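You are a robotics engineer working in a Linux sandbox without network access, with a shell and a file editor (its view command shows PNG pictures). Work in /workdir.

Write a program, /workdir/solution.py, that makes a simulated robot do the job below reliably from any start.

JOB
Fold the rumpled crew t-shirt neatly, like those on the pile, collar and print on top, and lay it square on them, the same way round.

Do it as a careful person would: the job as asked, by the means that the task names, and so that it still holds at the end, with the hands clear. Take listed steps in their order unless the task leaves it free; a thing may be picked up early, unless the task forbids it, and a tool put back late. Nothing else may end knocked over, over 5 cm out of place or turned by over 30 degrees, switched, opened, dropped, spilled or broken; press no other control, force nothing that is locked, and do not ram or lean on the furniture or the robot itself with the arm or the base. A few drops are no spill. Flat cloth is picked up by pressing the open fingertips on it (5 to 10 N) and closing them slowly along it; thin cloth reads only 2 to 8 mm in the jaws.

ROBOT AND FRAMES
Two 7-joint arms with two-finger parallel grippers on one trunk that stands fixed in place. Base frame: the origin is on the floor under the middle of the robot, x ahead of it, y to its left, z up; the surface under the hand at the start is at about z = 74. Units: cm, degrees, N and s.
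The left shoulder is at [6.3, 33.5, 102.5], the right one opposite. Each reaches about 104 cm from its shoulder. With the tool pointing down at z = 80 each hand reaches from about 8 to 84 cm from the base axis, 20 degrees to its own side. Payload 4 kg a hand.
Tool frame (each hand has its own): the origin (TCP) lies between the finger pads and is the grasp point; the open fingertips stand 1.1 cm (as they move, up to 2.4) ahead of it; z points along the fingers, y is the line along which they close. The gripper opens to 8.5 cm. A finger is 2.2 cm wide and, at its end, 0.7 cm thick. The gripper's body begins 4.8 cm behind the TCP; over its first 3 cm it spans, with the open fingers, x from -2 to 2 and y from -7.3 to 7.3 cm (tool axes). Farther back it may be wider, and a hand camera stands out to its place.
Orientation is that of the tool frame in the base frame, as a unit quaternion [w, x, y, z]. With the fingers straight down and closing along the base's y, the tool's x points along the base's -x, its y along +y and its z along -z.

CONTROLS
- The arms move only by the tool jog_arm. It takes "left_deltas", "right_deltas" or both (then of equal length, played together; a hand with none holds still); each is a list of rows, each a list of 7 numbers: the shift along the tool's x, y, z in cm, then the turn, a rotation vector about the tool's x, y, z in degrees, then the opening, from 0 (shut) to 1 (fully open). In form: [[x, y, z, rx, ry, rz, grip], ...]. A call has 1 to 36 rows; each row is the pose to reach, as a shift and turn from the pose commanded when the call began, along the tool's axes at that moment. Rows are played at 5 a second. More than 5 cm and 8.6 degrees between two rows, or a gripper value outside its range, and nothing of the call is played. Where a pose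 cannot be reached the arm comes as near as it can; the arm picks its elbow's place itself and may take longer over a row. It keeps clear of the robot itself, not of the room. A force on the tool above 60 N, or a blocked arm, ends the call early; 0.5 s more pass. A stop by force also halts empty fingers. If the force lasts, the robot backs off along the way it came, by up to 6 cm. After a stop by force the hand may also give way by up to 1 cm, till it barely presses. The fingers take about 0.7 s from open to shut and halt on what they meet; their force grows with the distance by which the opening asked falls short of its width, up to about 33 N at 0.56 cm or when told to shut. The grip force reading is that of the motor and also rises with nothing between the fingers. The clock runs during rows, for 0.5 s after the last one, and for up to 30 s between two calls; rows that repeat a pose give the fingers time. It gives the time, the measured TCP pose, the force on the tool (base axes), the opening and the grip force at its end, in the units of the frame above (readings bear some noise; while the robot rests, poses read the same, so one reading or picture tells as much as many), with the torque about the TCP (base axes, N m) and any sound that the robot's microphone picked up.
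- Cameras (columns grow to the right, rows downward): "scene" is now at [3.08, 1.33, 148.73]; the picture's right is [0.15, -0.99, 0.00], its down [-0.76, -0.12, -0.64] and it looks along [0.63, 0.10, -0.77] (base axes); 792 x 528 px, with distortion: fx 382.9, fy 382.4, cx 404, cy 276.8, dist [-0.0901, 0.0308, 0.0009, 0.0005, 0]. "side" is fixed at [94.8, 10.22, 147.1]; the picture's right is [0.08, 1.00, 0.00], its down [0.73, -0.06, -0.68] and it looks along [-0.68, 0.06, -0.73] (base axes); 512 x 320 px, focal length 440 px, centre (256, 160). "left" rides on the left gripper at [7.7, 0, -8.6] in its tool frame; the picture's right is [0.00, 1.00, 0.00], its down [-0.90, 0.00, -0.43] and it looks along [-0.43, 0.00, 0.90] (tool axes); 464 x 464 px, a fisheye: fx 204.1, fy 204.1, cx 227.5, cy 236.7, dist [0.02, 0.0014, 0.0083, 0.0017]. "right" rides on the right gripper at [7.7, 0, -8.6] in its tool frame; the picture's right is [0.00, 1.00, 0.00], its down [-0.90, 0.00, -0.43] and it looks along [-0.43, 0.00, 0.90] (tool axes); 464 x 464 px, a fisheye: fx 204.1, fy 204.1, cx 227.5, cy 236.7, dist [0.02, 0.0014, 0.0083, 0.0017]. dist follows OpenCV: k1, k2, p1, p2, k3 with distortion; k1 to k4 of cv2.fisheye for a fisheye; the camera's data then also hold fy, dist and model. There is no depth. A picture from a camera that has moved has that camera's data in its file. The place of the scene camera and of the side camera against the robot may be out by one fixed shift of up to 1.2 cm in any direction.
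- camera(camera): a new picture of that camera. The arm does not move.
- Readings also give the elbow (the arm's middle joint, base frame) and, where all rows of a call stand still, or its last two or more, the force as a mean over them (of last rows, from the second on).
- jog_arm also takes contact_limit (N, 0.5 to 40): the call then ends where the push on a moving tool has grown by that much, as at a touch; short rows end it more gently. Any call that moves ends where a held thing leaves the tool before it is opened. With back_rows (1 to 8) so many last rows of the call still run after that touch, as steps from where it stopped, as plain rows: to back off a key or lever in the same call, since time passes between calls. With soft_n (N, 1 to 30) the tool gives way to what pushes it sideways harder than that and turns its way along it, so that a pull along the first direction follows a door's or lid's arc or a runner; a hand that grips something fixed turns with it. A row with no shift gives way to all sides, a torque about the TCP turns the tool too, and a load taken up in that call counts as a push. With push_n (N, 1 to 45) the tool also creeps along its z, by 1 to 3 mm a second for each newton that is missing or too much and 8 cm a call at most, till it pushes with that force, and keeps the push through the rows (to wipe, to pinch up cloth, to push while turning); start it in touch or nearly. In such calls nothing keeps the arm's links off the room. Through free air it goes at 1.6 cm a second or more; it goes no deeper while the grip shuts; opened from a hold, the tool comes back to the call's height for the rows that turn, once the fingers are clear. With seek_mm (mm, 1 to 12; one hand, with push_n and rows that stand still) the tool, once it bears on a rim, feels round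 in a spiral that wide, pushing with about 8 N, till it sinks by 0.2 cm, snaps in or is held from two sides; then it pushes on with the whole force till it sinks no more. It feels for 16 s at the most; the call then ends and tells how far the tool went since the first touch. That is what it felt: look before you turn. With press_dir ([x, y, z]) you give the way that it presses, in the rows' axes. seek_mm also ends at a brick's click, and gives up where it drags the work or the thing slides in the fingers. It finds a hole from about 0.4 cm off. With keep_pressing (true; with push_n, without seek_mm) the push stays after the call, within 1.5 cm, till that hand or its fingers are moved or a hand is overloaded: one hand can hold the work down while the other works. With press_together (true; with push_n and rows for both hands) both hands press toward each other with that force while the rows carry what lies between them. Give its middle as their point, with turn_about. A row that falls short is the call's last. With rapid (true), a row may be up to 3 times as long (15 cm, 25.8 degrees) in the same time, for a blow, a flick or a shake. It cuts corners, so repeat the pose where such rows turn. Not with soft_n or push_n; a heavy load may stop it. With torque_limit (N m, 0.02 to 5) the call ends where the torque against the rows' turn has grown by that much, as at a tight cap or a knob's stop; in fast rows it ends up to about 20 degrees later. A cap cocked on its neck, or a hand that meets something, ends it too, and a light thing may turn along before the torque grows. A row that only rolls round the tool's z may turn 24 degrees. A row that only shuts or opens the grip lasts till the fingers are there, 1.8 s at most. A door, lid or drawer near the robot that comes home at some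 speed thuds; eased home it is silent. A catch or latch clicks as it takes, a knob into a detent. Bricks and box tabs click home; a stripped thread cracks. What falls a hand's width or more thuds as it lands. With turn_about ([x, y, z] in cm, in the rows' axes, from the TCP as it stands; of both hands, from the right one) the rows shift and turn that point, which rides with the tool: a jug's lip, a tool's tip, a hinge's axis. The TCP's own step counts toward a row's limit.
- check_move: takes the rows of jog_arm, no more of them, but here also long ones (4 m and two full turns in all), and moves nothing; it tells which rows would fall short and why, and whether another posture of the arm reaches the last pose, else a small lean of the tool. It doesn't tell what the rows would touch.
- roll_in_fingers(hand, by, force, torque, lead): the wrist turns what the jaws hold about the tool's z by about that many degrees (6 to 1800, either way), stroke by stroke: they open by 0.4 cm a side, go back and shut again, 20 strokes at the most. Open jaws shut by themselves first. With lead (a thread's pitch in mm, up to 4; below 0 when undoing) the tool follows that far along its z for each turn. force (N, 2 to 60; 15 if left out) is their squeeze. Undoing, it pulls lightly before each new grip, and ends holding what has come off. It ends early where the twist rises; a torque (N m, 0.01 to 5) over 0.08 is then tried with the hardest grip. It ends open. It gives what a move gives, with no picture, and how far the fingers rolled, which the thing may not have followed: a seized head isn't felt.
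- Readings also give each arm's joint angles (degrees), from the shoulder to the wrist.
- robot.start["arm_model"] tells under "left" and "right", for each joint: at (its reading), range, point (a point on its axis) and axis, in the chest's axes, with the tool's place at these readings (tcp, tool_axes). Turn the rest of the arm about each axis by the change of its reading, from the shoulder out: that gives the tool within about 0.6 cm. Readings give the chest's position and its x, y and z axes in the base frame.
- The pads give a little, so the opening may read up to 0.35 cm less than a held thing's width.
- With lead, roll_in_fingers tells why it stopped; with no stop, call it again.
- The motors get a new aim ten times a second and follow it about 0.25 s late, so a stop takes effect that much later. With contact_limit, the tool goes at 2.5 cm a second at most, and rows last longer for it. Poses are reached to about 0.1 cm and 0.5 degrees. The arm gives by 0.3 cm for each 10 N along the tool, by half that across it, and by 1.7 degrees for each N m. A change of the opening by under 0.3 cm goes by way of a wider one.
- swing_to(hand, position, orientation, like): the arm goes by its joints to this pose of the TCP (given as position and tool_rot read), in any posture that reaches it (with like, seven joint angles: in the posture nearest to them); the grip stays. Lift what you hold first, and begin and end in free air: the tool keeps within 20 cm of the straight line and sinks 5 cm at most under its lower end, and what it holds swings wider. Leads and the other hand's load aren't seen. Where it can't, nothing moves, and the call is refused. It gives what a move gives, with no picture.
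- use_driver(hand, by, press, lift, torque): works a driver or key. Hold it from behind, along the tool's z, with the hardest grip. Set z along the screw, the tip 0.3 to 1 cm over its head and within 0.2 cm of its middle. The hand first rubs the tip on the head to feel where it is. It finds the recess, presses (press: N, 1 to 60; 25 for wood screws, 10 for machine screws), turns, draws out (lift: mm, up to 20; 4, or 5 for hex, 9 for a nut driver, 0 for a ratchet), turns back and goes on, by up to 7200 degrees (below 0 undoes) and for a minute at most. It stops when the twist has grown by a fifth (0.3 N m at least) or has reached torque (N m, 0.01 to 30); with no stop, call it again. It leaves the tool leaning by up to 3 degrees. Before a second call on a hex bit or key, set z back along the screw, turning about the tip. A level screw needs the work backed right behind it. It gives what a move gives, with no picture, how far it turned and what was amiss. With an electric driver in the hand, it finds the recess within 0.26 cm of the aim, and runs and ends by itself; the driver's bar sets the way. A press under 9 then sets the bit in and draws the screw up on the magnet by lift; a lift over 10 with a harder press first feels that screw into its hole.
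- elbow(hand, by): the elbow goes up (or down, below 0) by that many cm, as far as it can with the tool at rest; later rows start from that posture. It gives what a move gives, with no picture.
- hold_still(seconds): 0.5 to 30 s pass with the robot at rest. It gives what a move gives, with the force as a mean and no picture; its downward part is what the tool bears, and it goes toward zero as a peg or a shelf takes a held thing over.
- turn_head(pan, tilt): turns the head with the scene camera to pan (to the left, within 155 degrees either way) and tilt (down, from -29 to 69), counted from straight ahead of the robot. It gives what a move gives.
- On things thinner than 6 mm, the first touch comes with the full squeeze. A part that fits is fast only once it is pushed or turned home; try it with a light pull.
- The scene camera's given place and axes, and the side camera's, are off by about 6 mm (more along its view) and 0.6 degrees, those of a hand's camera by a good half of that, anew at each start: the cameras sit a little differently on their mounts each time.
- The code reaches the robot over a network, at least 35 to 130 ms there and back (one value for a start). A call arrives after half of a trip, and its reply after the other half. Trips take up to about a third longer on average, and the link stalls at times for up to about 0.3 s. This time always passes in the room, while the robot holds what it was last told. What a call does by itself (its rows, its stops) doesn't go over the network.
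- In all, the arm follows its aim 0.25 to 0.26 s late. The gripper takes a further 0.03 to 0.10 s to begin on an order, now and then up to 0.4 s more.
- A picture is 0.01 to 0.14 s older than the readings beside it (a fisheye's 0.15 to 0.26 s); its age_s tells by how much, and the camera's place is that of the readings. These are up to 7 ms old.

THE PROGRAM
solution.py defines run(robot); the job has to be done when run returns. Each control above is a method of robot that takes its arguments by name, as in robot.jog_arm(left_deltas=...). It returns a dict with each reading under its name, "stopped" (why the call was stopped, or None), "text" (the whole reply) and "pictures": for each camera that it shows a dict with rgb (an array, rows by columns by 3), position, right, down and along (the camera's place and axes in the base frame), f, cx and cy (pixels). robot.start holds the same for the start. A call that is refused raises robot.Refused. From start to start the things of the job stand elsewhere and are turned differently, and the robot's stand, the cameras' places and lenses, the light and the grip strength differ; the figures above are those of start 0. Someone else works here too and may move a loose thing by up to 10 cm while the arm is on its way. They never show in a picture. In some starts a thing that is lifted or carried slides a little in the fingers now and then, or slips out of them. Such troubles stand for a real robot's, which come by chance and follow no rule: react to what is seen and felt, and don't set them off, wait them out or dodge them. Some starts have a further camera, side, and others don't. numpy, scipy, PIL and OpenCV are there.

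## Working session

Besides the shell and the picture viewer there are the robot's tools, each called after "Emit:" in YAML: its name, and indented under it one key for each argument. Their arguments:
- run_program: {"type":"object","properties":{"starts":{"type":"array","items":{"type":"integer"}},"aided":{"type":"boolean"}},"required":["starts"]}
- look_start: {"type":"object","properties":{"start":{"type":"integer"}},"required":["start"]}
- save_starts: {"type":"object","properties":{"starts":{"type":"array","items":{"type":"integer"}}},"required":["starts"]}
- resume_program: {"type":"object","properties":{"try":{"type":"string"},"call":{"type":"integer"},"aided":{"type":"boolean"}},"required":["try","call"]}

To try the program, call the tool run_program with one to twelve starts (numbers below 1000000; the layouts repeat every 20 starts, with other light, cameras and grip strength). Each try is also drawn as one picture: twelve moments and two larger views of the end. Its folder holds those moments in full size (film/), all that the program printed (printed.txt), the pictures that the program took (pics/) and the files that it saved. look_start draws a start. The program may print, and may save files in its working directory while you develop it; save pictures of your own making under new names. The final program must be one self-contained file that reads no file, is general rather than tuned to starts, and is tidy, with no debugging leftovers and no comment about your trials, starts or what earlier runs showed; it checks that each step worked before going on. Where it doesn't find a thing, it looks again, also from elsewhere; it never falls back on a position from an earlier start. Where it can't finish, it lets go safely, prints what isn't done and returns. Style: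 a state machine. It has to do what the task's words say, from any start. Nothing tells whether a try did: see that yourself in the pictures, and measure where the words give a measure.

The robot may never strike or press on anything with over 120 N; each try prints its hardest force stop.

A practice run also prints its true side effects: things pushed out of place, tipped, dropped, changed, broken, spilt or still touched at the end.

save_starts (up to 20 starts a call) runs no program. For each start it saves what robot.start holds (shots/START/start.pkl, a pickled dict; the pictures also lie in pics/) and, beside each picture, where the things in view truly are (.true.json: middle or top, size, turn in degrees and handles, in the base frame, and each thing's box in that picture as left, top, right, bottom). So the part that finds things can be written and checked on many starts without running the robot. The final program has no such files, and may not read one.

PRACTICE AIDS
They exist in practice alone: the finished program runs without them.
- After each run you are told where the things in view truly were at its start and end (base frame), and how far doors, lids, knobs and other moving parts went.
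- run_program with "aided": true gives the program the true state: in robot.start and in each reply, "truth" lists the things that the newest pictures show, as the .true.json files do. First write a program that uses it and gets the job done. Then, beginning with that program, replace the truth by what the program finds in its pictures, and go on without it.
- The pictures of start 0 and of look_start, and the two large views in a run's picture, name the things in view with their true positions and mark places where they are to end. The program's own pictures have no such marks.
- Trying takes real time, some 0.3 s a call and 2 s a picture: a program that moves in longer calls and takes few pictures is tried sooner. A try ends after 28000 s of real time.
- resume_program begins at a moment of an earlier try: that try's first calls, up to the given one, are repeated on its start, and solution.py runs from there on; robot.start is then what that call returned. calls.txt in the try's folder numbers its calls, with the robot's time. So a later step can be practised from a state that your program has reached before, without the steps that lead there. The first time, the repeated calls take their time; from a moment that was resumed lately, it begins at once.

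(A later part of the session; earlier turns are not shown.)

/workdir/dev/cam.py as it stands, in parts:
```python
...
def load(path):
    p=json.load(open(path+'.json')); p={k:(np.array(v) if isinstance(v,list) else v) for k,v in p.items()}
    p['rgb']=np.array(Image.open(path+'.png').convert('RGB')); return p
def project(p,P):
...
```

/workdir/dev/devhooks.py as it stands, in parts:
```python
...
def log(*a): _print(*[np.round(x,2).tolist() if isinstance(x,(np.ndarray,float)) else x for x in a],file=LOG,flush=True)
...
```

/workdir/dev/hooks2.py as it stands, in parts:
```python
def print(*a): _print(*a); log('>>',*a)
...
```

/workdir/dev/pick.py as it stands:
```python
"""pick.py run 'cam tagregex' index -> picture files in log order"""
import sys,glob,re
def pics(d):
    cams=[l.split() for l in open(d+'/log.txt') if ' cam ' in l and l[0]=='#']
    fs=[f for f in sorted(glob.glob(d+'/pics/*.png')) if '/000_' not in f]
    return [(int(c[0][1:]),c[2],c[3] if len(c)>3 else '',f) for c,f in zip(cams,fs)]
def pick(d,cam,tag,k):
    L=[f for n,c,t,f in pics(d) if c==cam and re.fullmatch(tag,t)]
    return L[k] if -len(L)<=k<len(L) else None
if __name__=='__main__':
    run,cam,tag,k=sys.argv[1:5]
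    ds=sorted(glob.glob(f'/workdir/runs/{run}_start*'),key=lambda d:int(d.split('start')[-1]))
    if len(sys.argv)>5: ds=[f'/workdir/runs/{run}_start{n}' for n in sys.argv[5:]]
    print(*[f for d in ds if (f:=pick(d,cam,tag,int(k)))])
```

View /tmp/a.png

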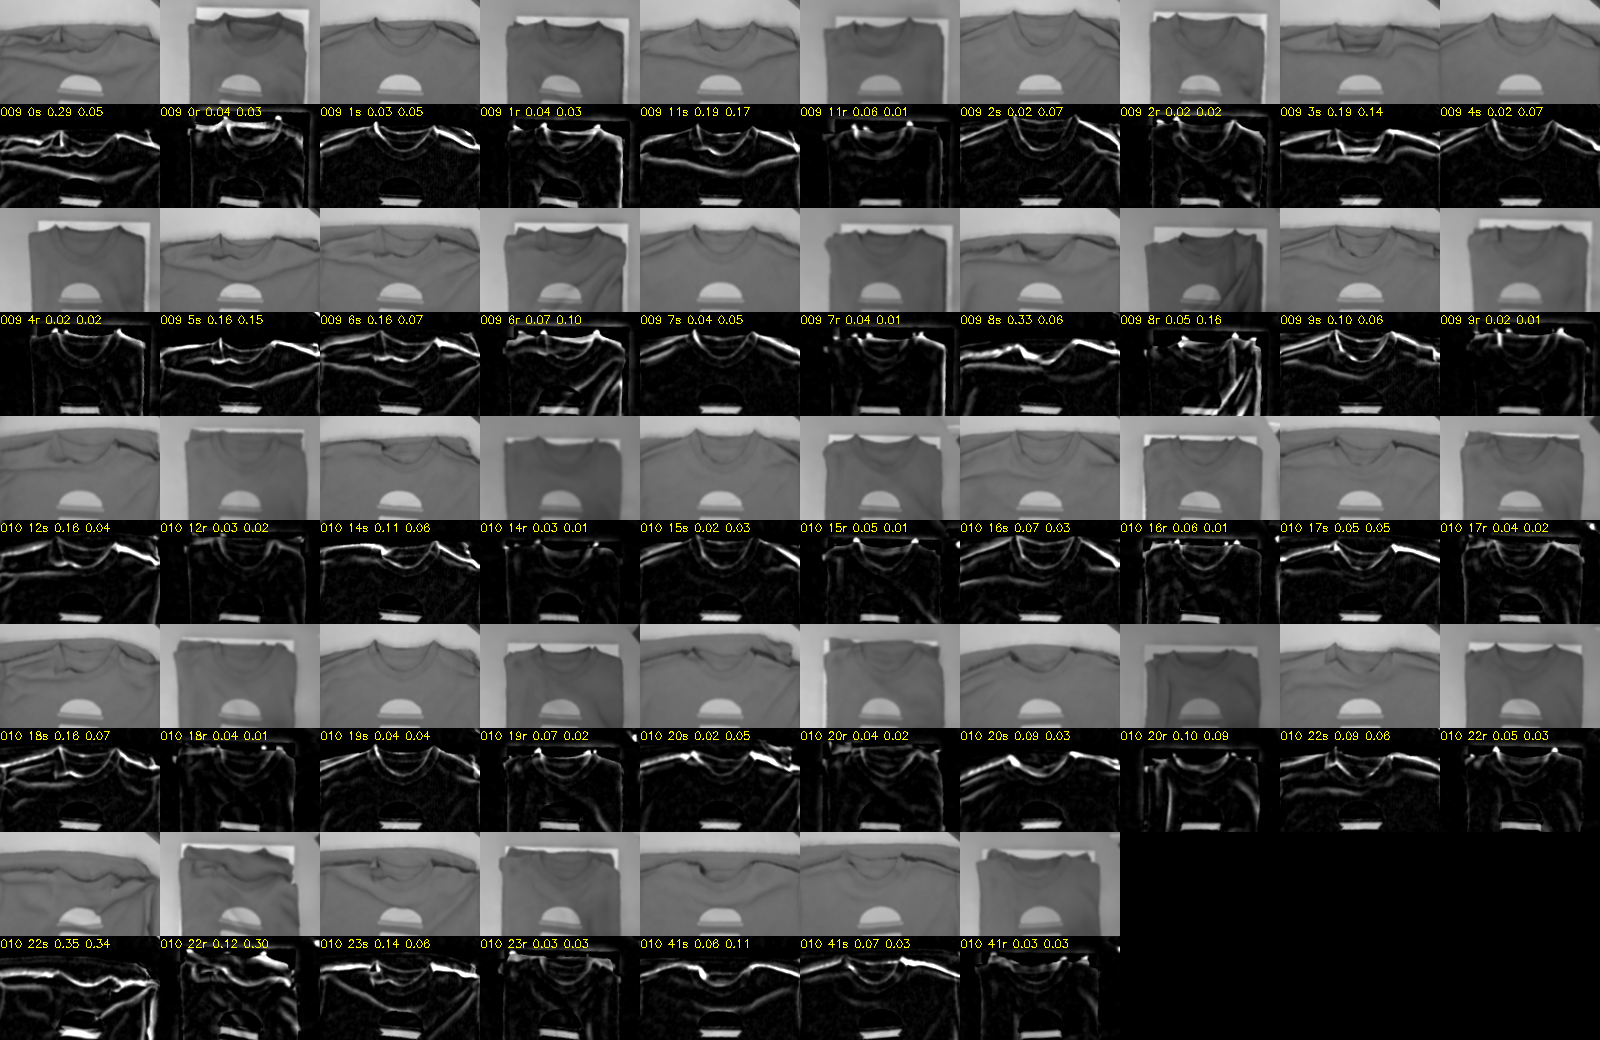

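```bash
cd /workdir/dev; grep -h -A1 "take_off" ../runs/010_start2[02]/log.txt | sed 's/real=[0-9]* //; s/q\[[^]]*\]//g; s/| l [^|]*|/|/' | cut -c1-200; for n in 12 14 15 16 17 18 19 20 22 23 41; do echo "$n $(grep -h "fold_sides" ../runs/010_start$n/log.txt | grep -E "carry|lay" | grep -o "gap [0-9.]*" | tr -d 'gap' | tr '\n' ' ' | cut -c1-200)"; done
```

```text
#74 jog_a t=146.6 hover<take_off_pile | r [63.0, -32.4, 98.7] F[0.5, 0.8, 0.9] gap 2.97  ey=34  
#75 jog_a t=148.7 pinch<take_off_pile | r [63.3, -32.5, 84.5] F[0.5, -0.4, 0.4] gap 2.97  ey=34  
#76 jog_a t=149.9 press<pinch<take_off_pile | r [63.3, -32.6, 83.7] F[0.4, 1.0, 1.2] gap 2.97  ey=34  
#77 jog_a t=151.0 press<pinch<take_off_pile | r [63.2, -32.5, 82.9] F[-0.2, -0.6, -0.5] gap 2.97  ey=34  
#78 jog_a t=152.2 press<pinch<take_off_pile | r [63.3, -32.5, 82.2] F[-0.6, 0.2, 0.0] gap 2.97  ey=34  
      own [[67.6, -27.6, 78.9], [72.0, -41.8, 78.8], [54.2, -32.2, 78.8], [59.1, -34.6, 80.3]] neck [68.4, -33.3, 79.3] open 0.29 top 84.1
#79 jog_a t=153.4 press<pinch<take_off_pile | r [63.3, -32.5, 81.6] F[-2.0, 0.1, 3.9] gap 3.0  ey=34  
      own [[67.6, -27.6, 78.9], [72.0, -41.8, 78.8], [54.2, -32.2, 78.8], [59.1, -34.6, 80.0]] neck [68.4, -33.2, 79.3] open 0.29 top 84.1
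#80 jog_a t=155.3 press<pinch<take_off_pile | r [63.4, -32.5, 81.6] F[-0.8, 0.5, 6.5] gap 0.13  ey=34  
      own [[67.6, -27.6, 78.9], [72.0, -41.8, 78.8], [54.2, -32.2, 78.8], [58.9, -34.5, 79.7]] neck [68.5, -33.2, 79.3] open 0.29 top 84.1
#81 jog_a t=157.1 trail_onto_table<take_off_pile | r [63.2, -32.5, 104.7] F[-0.5, -0.9, -2.3] gap 0.04  ey=34  
      own [[67.6, -27.7, 78.9], [71.6, -41.7, 79.3], [54.2, -32.2, 78.8], [59.1, -34.7, 79.9]] neck [65.8, -29.9, 84.0] open 0.18 top 102.6
#82 jog_a t=159.9 trail_onto_table<take_off_pile | r [54.3, -10.3, 140.1] F[-0.6, 0.6, -0.5] gap 0.02  ey=34 STOP stopped in row 10 (right hand): the held thing left the tool; the commanded pose is no
      own [[63.6, -18.4, 80.4], [75.6, -19.0, 75.5], [68.0, -6.5, 74.8], [46.4, -5.4, 74.5]] neck [53.4, 8.2, 74.1] open 0.23 top 85.2
--
#70 jog_a t=141.9 hover<take_off_pile | r [63.1, -36.6, 98.9] F[0.0, 0.1, 1.2] gap 3.03  ey=35  
#71 jog_a t=143.3 pinch<take_off_pile | r [63.4, -36.6, 84.8] F[1.4, 0.3, 1.0] gap 3.03  ey=35  
#72 jog_a t=144.4 press<pinch<take_off_pile | r [63.4, -36.7, 83.9] F[-0.1, 0.7, -0.2] gap 2.97  ey=35  
#73 jog_a t=145.6 press<pinch<take_off_pile | r [63.3, -36.6, 83.1] F[-0.3, -0.1, -0.2] gap 2.97  ey=35  
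#74 jog_a t=146.8 press<pinch<take_off_pile | r [63.4, -36.6, 82.4] F[-0.5, -0.4, -0.9] gap 3.06  ey=35  
      own [[68.3, -32.8, 78.9], [66.0, -41.8, 78.9], [55.0, -35.5, 79.1], [58.2, -40.1, 79.3]] neck [69.3, -36.8, 79.1] open 0.29 top 84.1
#75 jog_a t=147.9 press<pinch<take_off_pile | r [63.4, -36.6, 81.7] F[-0.8, 0.0, 1.6] gap 3.06  ey=35  
      own [[68.3, -32.8, 78.9], [66.0, -41.8, 78.9], [55.0, -35.5, 79.1], [58.2, -40.1, 79.2]] neck [69.3, -36.8, 79.1] open 0.29 top 84.1
#76 jog_a t=153.8 press<pinch<take_off_pile | r [63.5, -36.6, 81.5] F[-1.8, -0.2, 6.5] gap 0.23  ey=35  
      own [[68.3, -32.8, 78.9], [66.0, -41.8, 78.8], [55.0, -35.5, 79.1], [58.2, -40.1, 79.2]] neck [69.3, -36.8, 79.1] open 0.29 top 84.1
#77 jog_a t=155.5 trail_onto_table<take_off_pile | r [63.6, -37.0, 104.7] F[0.1, -0.7, -2.3] gap 0.18  ey=35  
      own [[68.5, -32.9, 78.9], [66.1, -41.5, 78.9], [55.0, -35.5, 79.1], [58.3, -40.1, 79.2]] neck [68.0, -34.6, 84.1] open 0.16 top 102.7
#78 jog_a t=156.6 trail_onto_table<take_off_pile | r [62.3, -33.3, 109.7] F[0.0, 0.8, 2.3] gap 0.06  ey=35 STOP stopped in row 3 (right hand): the held thing left the tool; the commanded pose is now t
      own [[68.5, -33.0, 78.9], [66.3, -41.4, 78.9], [55.1, -35.5, 79.1], [58.4, -40.1, 79.2]] neck [68.1, -35.4, 79.3] open 0.22 top 86.0
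--
#87 jog_a t=165.7 hover<take_off_pile | r [50.0, -36.8, 98.5] F[0.2, 0.0, -0.3] gap 3.04  ey=35  
#88 jog_a t=167.1 pinch<take_off_pile | r [50.3, -36.1, 84.8] F[-0.5, -0.2, -0.4] gap 3.04  ey=35  
      own [[68.5, -33.0, 78.9], [66.3, -41.4, 78.9], [55.1, -35.5, 79.1], [58.4, -40.1, 79.2]] neck [68.1, -35.4, 79.3] open 0.22 top 86.0
#89 jog_a t=168.3 press<pinch<take_off_pile | r [50.2, -36.2, 84.1] F[-0.6, 0.4, 0.5] gap 3.04  ey=35  
      own [[68.5, -33.0, 78.9], [66.3, -41.4, 78.9], [55.1, -35.5, 79.1], [58.4, -40.1, 79.2]] neck [68.1, -35.4, 79.3] open 0.22 top 86.0
#90 jog_a t=169.4 press<pinch<take_off_pile | r [50.3, -36.1, 83.3] F[-0.7, -0.1, 1.3] gap 3.04  ey=35  
      own [[68.5, -33.0, 78.9], [66.3, -41.4, 78.9], [55.1, -35.5, 79.1], [58.4, -40.1, 79.2]] neck [68.1, -35.4, 79.3] open 0.22 top 86.0
#91 jog_a t=170.6 press<pinch<take_off_pile | r [50.3, -36.1, 82.6] F[-0.4, -0.5, 0.9] gap 3.04  ey=35  
      own [[68.5, -33.0, 78.9], [66.3, -41.4, 78.9], [55.0, -35.5, 79.1], [58.4, -40.1, 79.2]] neck [68.1, -35.4, 79.3] open 0.22 top 85.9
#92 jog_a t=171.8 press<pinch<take_off_pile | r [50.4, -36.1, 82.2] F[0.4, 0.5, 2.7] gap 3.04  ey=35  
      own [[68.5, -33.0, 78.9], [66.3, -41.4, 78.9], [55.0, -35.5, 79.1], [58.4, -40.1, 79.2]] neck [68.1, -35.4, 79.3] open 0.22 top 85.9
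#93 jog_a t=177.5 press<pinch<take_off_pile | r [50.3, -36.2, 82.0] F[-0.5, -1.4, 6.5] gap 0.46  ey=35  
      own [[68.5, -33.0, 78.9], [66.3, -41.4, 78.9], [55.1, -35.5, 79.1], [58.4, -40.1, 79.2]] neck [68.1, -35.4, 79.3] open 0.21 top 85.7
#94 jog_a t=179.3 trail_onto_table<take_off_pile | r [50.1, -35.8, 104.9] F[-0.2, -0.7, -1.7] gap 0.41  ey=35  
      own [[68.5, -32.9, 78.9], [66.0, -41.7, 79.4], [55.0, -35.5, 79.1], [58.2, -40.0, 79.6]] neck [68.1, -35.7, 79.6] open 0.13 top 104.0
#95 jog_a t=182.0 trail_onto_table<take_off_pile | r [54.3, -10.6, 139.9] F[0.0, -0.7, -1.4] gap 0.41  ey=35  
      own [[58.0, -9.2, 87.9], [51.6, -10.6, 90.8], [61.6, -12.7, 108.9], [58.3, 1.2, 103.0]] neck [69.5, -8.5, 112.8] open 0.1 top 140.0
#96 jog_a t=186.6 trail_onto_table<take_off_pile | r [59.9, 25.0, 84.2] F[-0.5, 0.0, 1.6] gap 0.41  ey=35  
      own [[55.2, 3.9, 74.5], [51.4, 5.7, 75.6], [62.1, 12.7, 76.8], [55.7, 22.4, 74.1]] neck [70.2, 18.1, 75.6] open 0.19 top 84.1
#97 jog_a t=188.5 release<trail_onto_table<take_off_pile | r [57.9, 22.9, 90.4] F[-0.2, -0.2, 0.5] gap 3.98  ey=35  
      own [[55.2, 3.9, 74.5], [51.4, 5.7, 75.6], [62.1, 12.6, 76.8], [55.7, 22.4, 74.1]] neck [70.2, 18.1, 75.6] open 0.19 top 84.1
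12  0.79  0.8  0.71  0.78  0.71  0.78  0.67  0.78  0.67  0.78 
14  0.62  0.71  0.53  0.71  0.53  0.71  0.53  0.71  0.53  0.71 
15  0.74  0.65  0.68  0.65  0.68  0.65  0.61  0.65  0.61  0.65 
16  0.73  0.75  0.73  0.74  0.68  0.74  0.68  0.74  0.68  0.74 
17  0.7  0.71  0.68  0.71  0.68  0.71  0.65  0.71  0.61  0.71 
18  0.75  0.74  0.72  0.74  0.72  0.74  0.68  0.74  0.68  0.74 
19  0.75  0.68  0.74  0.68  0.74  0.68  0.74  0.68  0.67  0.68 
20  0.67  0.71  0.63  0.71  0.59  0.71  0.57  0.71  0.57  0.71  0.61  0.64  0.61  0.62  0.61  0.62  0.61  0.62  0.59  0.62 
22  0.71  0.72  0.71  0.72  0.71  0.72  0.68  0.72  0.68  0.72  0.69  0.73  0.69  0.73  0.57  0.73  0.57  0.68  0.52  0.68 
23  0.74  0.62  0.72  0.62  0.71  0.62  0.71  0.62  0.71  0.62 
41  0.69  0.72  0.69  0.69  0.69  0.69  2.96  0.69  0.68  0.69  0.65  0.63  0.65  0.63  0.65  0.63  0.65  0.61 
```

View /workdir/runs/010_start16/film.png

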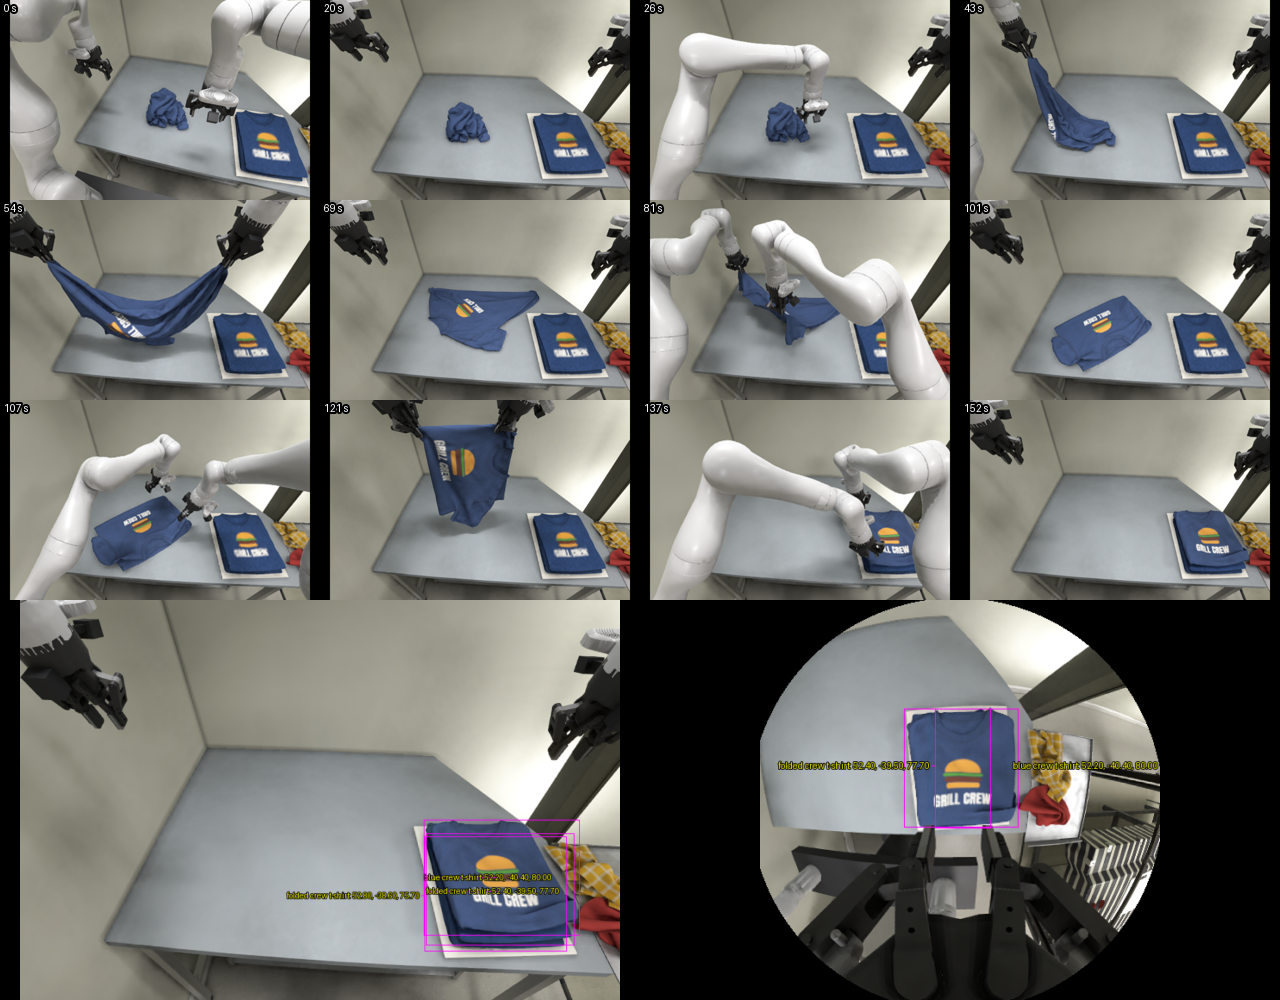

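```bash
cd /workdir/dev; python3 - <<'EOF'
from pick import *
from cam import *
import cv2
ims=[]
for n in (12,14,15,16,17,18,19,20,23,41):
    d=f'/workdir/runs/010_start{n}'; f=[f for k,c,t,f in pics(d) if c=='scene'][-1]; p=load(f[:-4])
    pl=[l.split() for l in open(d+'/log.txt') if l.startswith('pile')][0]
    uv,_=project(p,[float(pl[1]),float(pl[2]),80]); x,y=uv.astype(int)
    im=cv2.resize(np.pad(p['rgb'],((100,100),(100,100),(0,0)))[y+10:y+190,x:x+200],None,fx=2,fy=2,interpolation=cv2.INTER_CUBIC); im=np.clip(im*1.5,0,255).astype('u1')
    cv2.putText(im,str(n),(3,18),0,.6,(255,255,0),2); ims.append(im)
ims+=[ims[0]*0]*2
Image.fromarray(np.vstack([np.hstack(ims[i:i+4]) for i in range(0,12,4)])).save('/tmp/a.png')
EOF
grep -h -A1 -E "lay<fold_sides|release<fold_sides" ../runs/010_start1[46]/log.txt | sed 's/real=[0-9]* //; s/q\[[^]]*\]//g' | cut -c1-200
```

```text
#64 jog_a t=131.6 lay<fold_sides_onto_pile | l [42.6, -15.5, 83.2] F[2.3, -0.2, 0.9] gap 0.53  | r [68.6, -19.6, 83.3] F[-2.2, 0.3, 0.7] gap 0.71  ey=23  
      own [[68.8, -33.8, 78.9], [69.0, -45.5, 78.6], [59.2, -27.4, 78.8], [62.4, -34.3, 79.4]] neck [71.6, -33.9, 79.4] open 0.26 top 85.4
#65 jog_a t=134.2 release<fold_sides_onto_pile | l [43.6, -12.3, 89.2] F[0.4, 0.0, 0.4] gap 3.55  | r [69.4, -17.2, 89.8] F[-0.2, -0.3, 0.1] gap 3.52  ey=27  
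      own [[68.8, -33.8, 78.9], [69.0, -45.5, 78.6], [59.1, -27.4, 78.8], [62.4, -34.4, 79.4]] neck [71.5, -34.1, 79.4] open 0.28 top 85.3
--
#63 jog_a t=134.6 lay<fold_sides_onto_pile | l [36.8, -28.3, 83.5] F[0.5, -0.1, 1.0] gap 0.68  | r [61.7, -26.6, 83.5] F[-0.2, -1.7, 0.8] gap 0.74  ey=12  
      own [[65.9, -33.5, 78.9], [67.4, -46.5, 78.9], [55.4, -38.1, 78.8], [57.3, -43.0, 80.4]] neck [68.0, -39.4, 80.0] open 0.27 top 84.5
#64 jog_a t=136.7 release<fold_sides_onto_pile | l [36.8, -24.8, 89.4] F[0.4, 0.7, 0.2] gap 3.47  | r [61.4, -23.9, 90.1] F[-0.4, 0.7, -0.2] gap 3.53  ey=16  
      own [[65.9, -33.5, 78.9], [67.4, -46.5, 78.9], [55.4, -38.1, 78.8], [57.4, -43.1, 80.3]] neck [68.1, -39.7, 79.4] open 0.29 top 83.8
```

View /tmp/a.png

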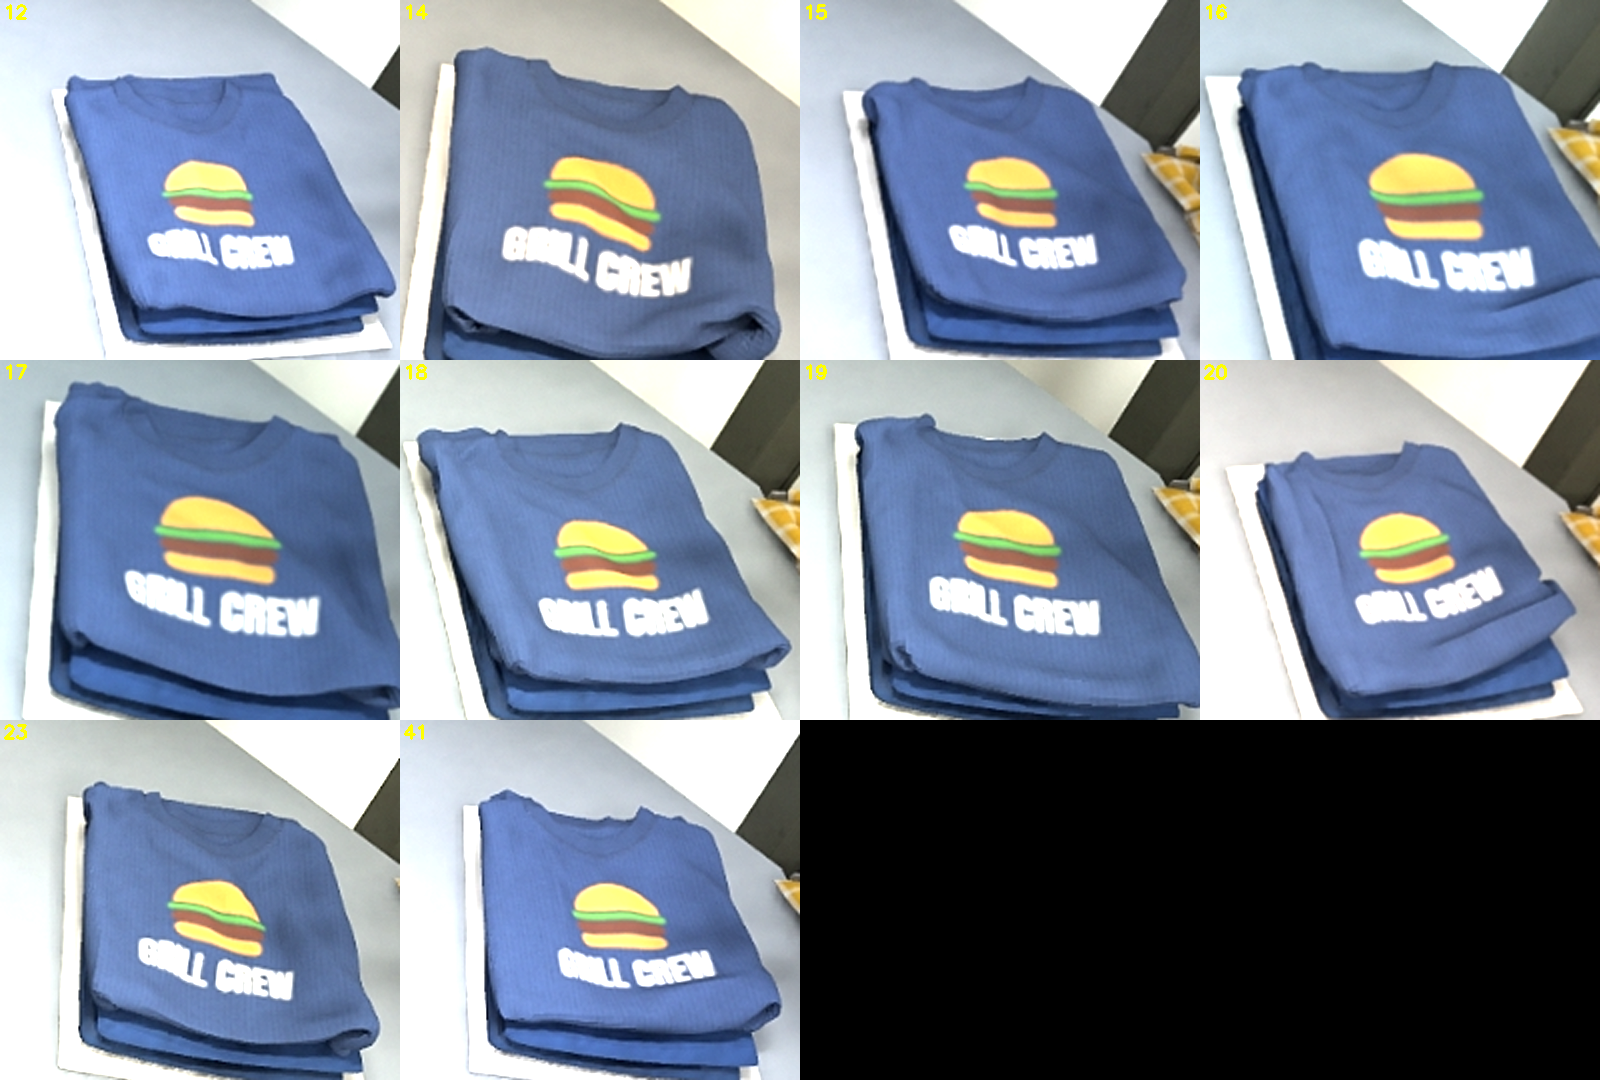

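```bash
cd /workdir/dev; python3 - <<'EOF'
import glob,re,numpy as np
for d in sorted(glob.glob('/workdir/runs/010_start*')+glob.glob('/workdir/runs/009_start*')):
    L=open(d+'/log.txt').read().split('\n')
    for i,l in enumerate(L):
        m=re.search(r'carry.*fold_in_half \| l (\[.*?\]) F(\[.*?\]) gap (\S+).*\| r (\[.*?\]) F(\[.*?\]) gap (\S+)',l)
        if m and abs(eval(m[1])[1]-35)<4 and eval(m[1])[2]>130:
            a,b=np.array(eval(m[1])),np.array(eval(m[4])); n=eval(re.search(r'neck (\[.*?\])',L[i+1])[1])
            lay=[k for k in range(i,min(i+9,len(L))) if 'lay<' in L[k]]
            s=''
            if lay:
                mm=re.search(r'\| l (\[.*?\]) F.*\| r (\[.*?\]) F',L[lay[0]]); c=(np.array(eval(mm[1]))+eval(mm[2]))/2
                s=round((np.array(eval(re.search(r'neck (\[.*?\])',L[lay[0]+1])[1]))-c)[:2]@[.766,.643],1)
            print(d[-11:],'span',round(np.linalg.norm(a-b),1),'sag',round((a[2]+b[2])/2-n[2],1),'dx',round(n[0]-a[0],1),'pull',round((eval(m[5])[1]-eval(m[2])[1])/2,1),m[3],m[6],'neck end',s)
EOF
```

```text
/009_start0 span 42.5 sag 9.2 dx -3.4 pull 0.1 0.24 0.29 neck end -1.6
/009_start1 span 43.0 sag 6.6 dx -4.0 pull 0.6 0.2 0.4 neck end -4.4
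009_start11 span 42.6 sag 7.3 dx -4.3 pull 0.5 0.26 0.33 neck end -4.0
/009_start2 span 41.7 sag 6.1 dx -4.5 pull 0.6 0.32 0.24 neck end -5.6
/009_start3 span 43.4 sag 6.7 dx -3.3 pull 0.8 0.33 0.26 neck end -2.5
/009_start4 span 42.3 sag 6.9 dx -3.1 pull 0.6 0.42 0.26 neck end -5.5
/009_start5 span 43.6 sag 8.6 dx -4.0 pull -0.6 0.35 0.29 neck end -2.4
/009_start6 span 42.4 sag 8.4 dx -3.5 pull -0.1 0.17 0.42 neck end -2.8
/009_start7 span 42.5 sag 7.0 dx -3.8 pull 0.6 0.32 0.28 neck end -4.8
/009_start8 span 43.0 sag 8.3 dx -3.4 pull 0.3 0.32 0.31 neck end -2.3
/009_start9 span 41.8 sag 7.9 dx -3.2 pull 1.1 0.39 0.25 neck end -3.4
010_start12 span 40.4 sag 6.2 dx -4.0 pull 0.3 0.22 0.25 neck end -2.8
010_start14 span 42.0 sag 7.8 dx -3.3 pull 0.6 0.23 0.32 neck end -4.2
010_start15 span 43.4 sag 7.3 dx -3.9 pull 0.7 0.27 0.18 neck end -5.0
010_start16 span 41.2 sag 6.2 dx -4.7 pull 0.9 0.32 0.25 neck end -5.0
010_start17 span 44.0 sag 7.7 dx -3.6 pull -0.1 0.2 0.25 neck end -2.5
010_start18 span 43.9 sag 6.6 dx -4.7 pull -0.3 0.24 0.3 neck end -4.3
010_start19 span 42.4 sag 6.4 dx -3.3 pull 0.5 0.35 0.26 neck end -5.6
010_start20 span 41.8 sag 7.1 dx -3.6 pull 0.6 0.25 0.25 neck end -2.8
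010_start20 span 43.0 sag 6.9 dx -3.9 pull 1.0 0.24 0.24 neck end -2.6
010_start22 span 43.9 sag 7.8 dx -3.6 pull 0.3 0.32 0.23 neck end -4.0
010_start22 span 42.1 sag 10.2 dx -3.6 pull 0.9 0.19 0.22 neck end 1.7
010_start23 span 42.7 sag 6.7 dx -2.9 pull 1.2 0.4 0.33 neck end 
010_start23 span 42.7 sag 19.7 dx -3.4 pull -0.2 0.4 3.01 neck end 
010_start23 span 42.3 sag 8.8 dx -3.8 pull 0.9 0.22 0.24 neck end -1.8
010_start41 span 44.4 sag 7.8 dx -3.1 pull -0.2 0.23 0.24 neck end -1.5
010_start41 span 43.1 sag 6.8 dx -3.3 pull 0.6 0.23 0.17 neck end -3.6
```

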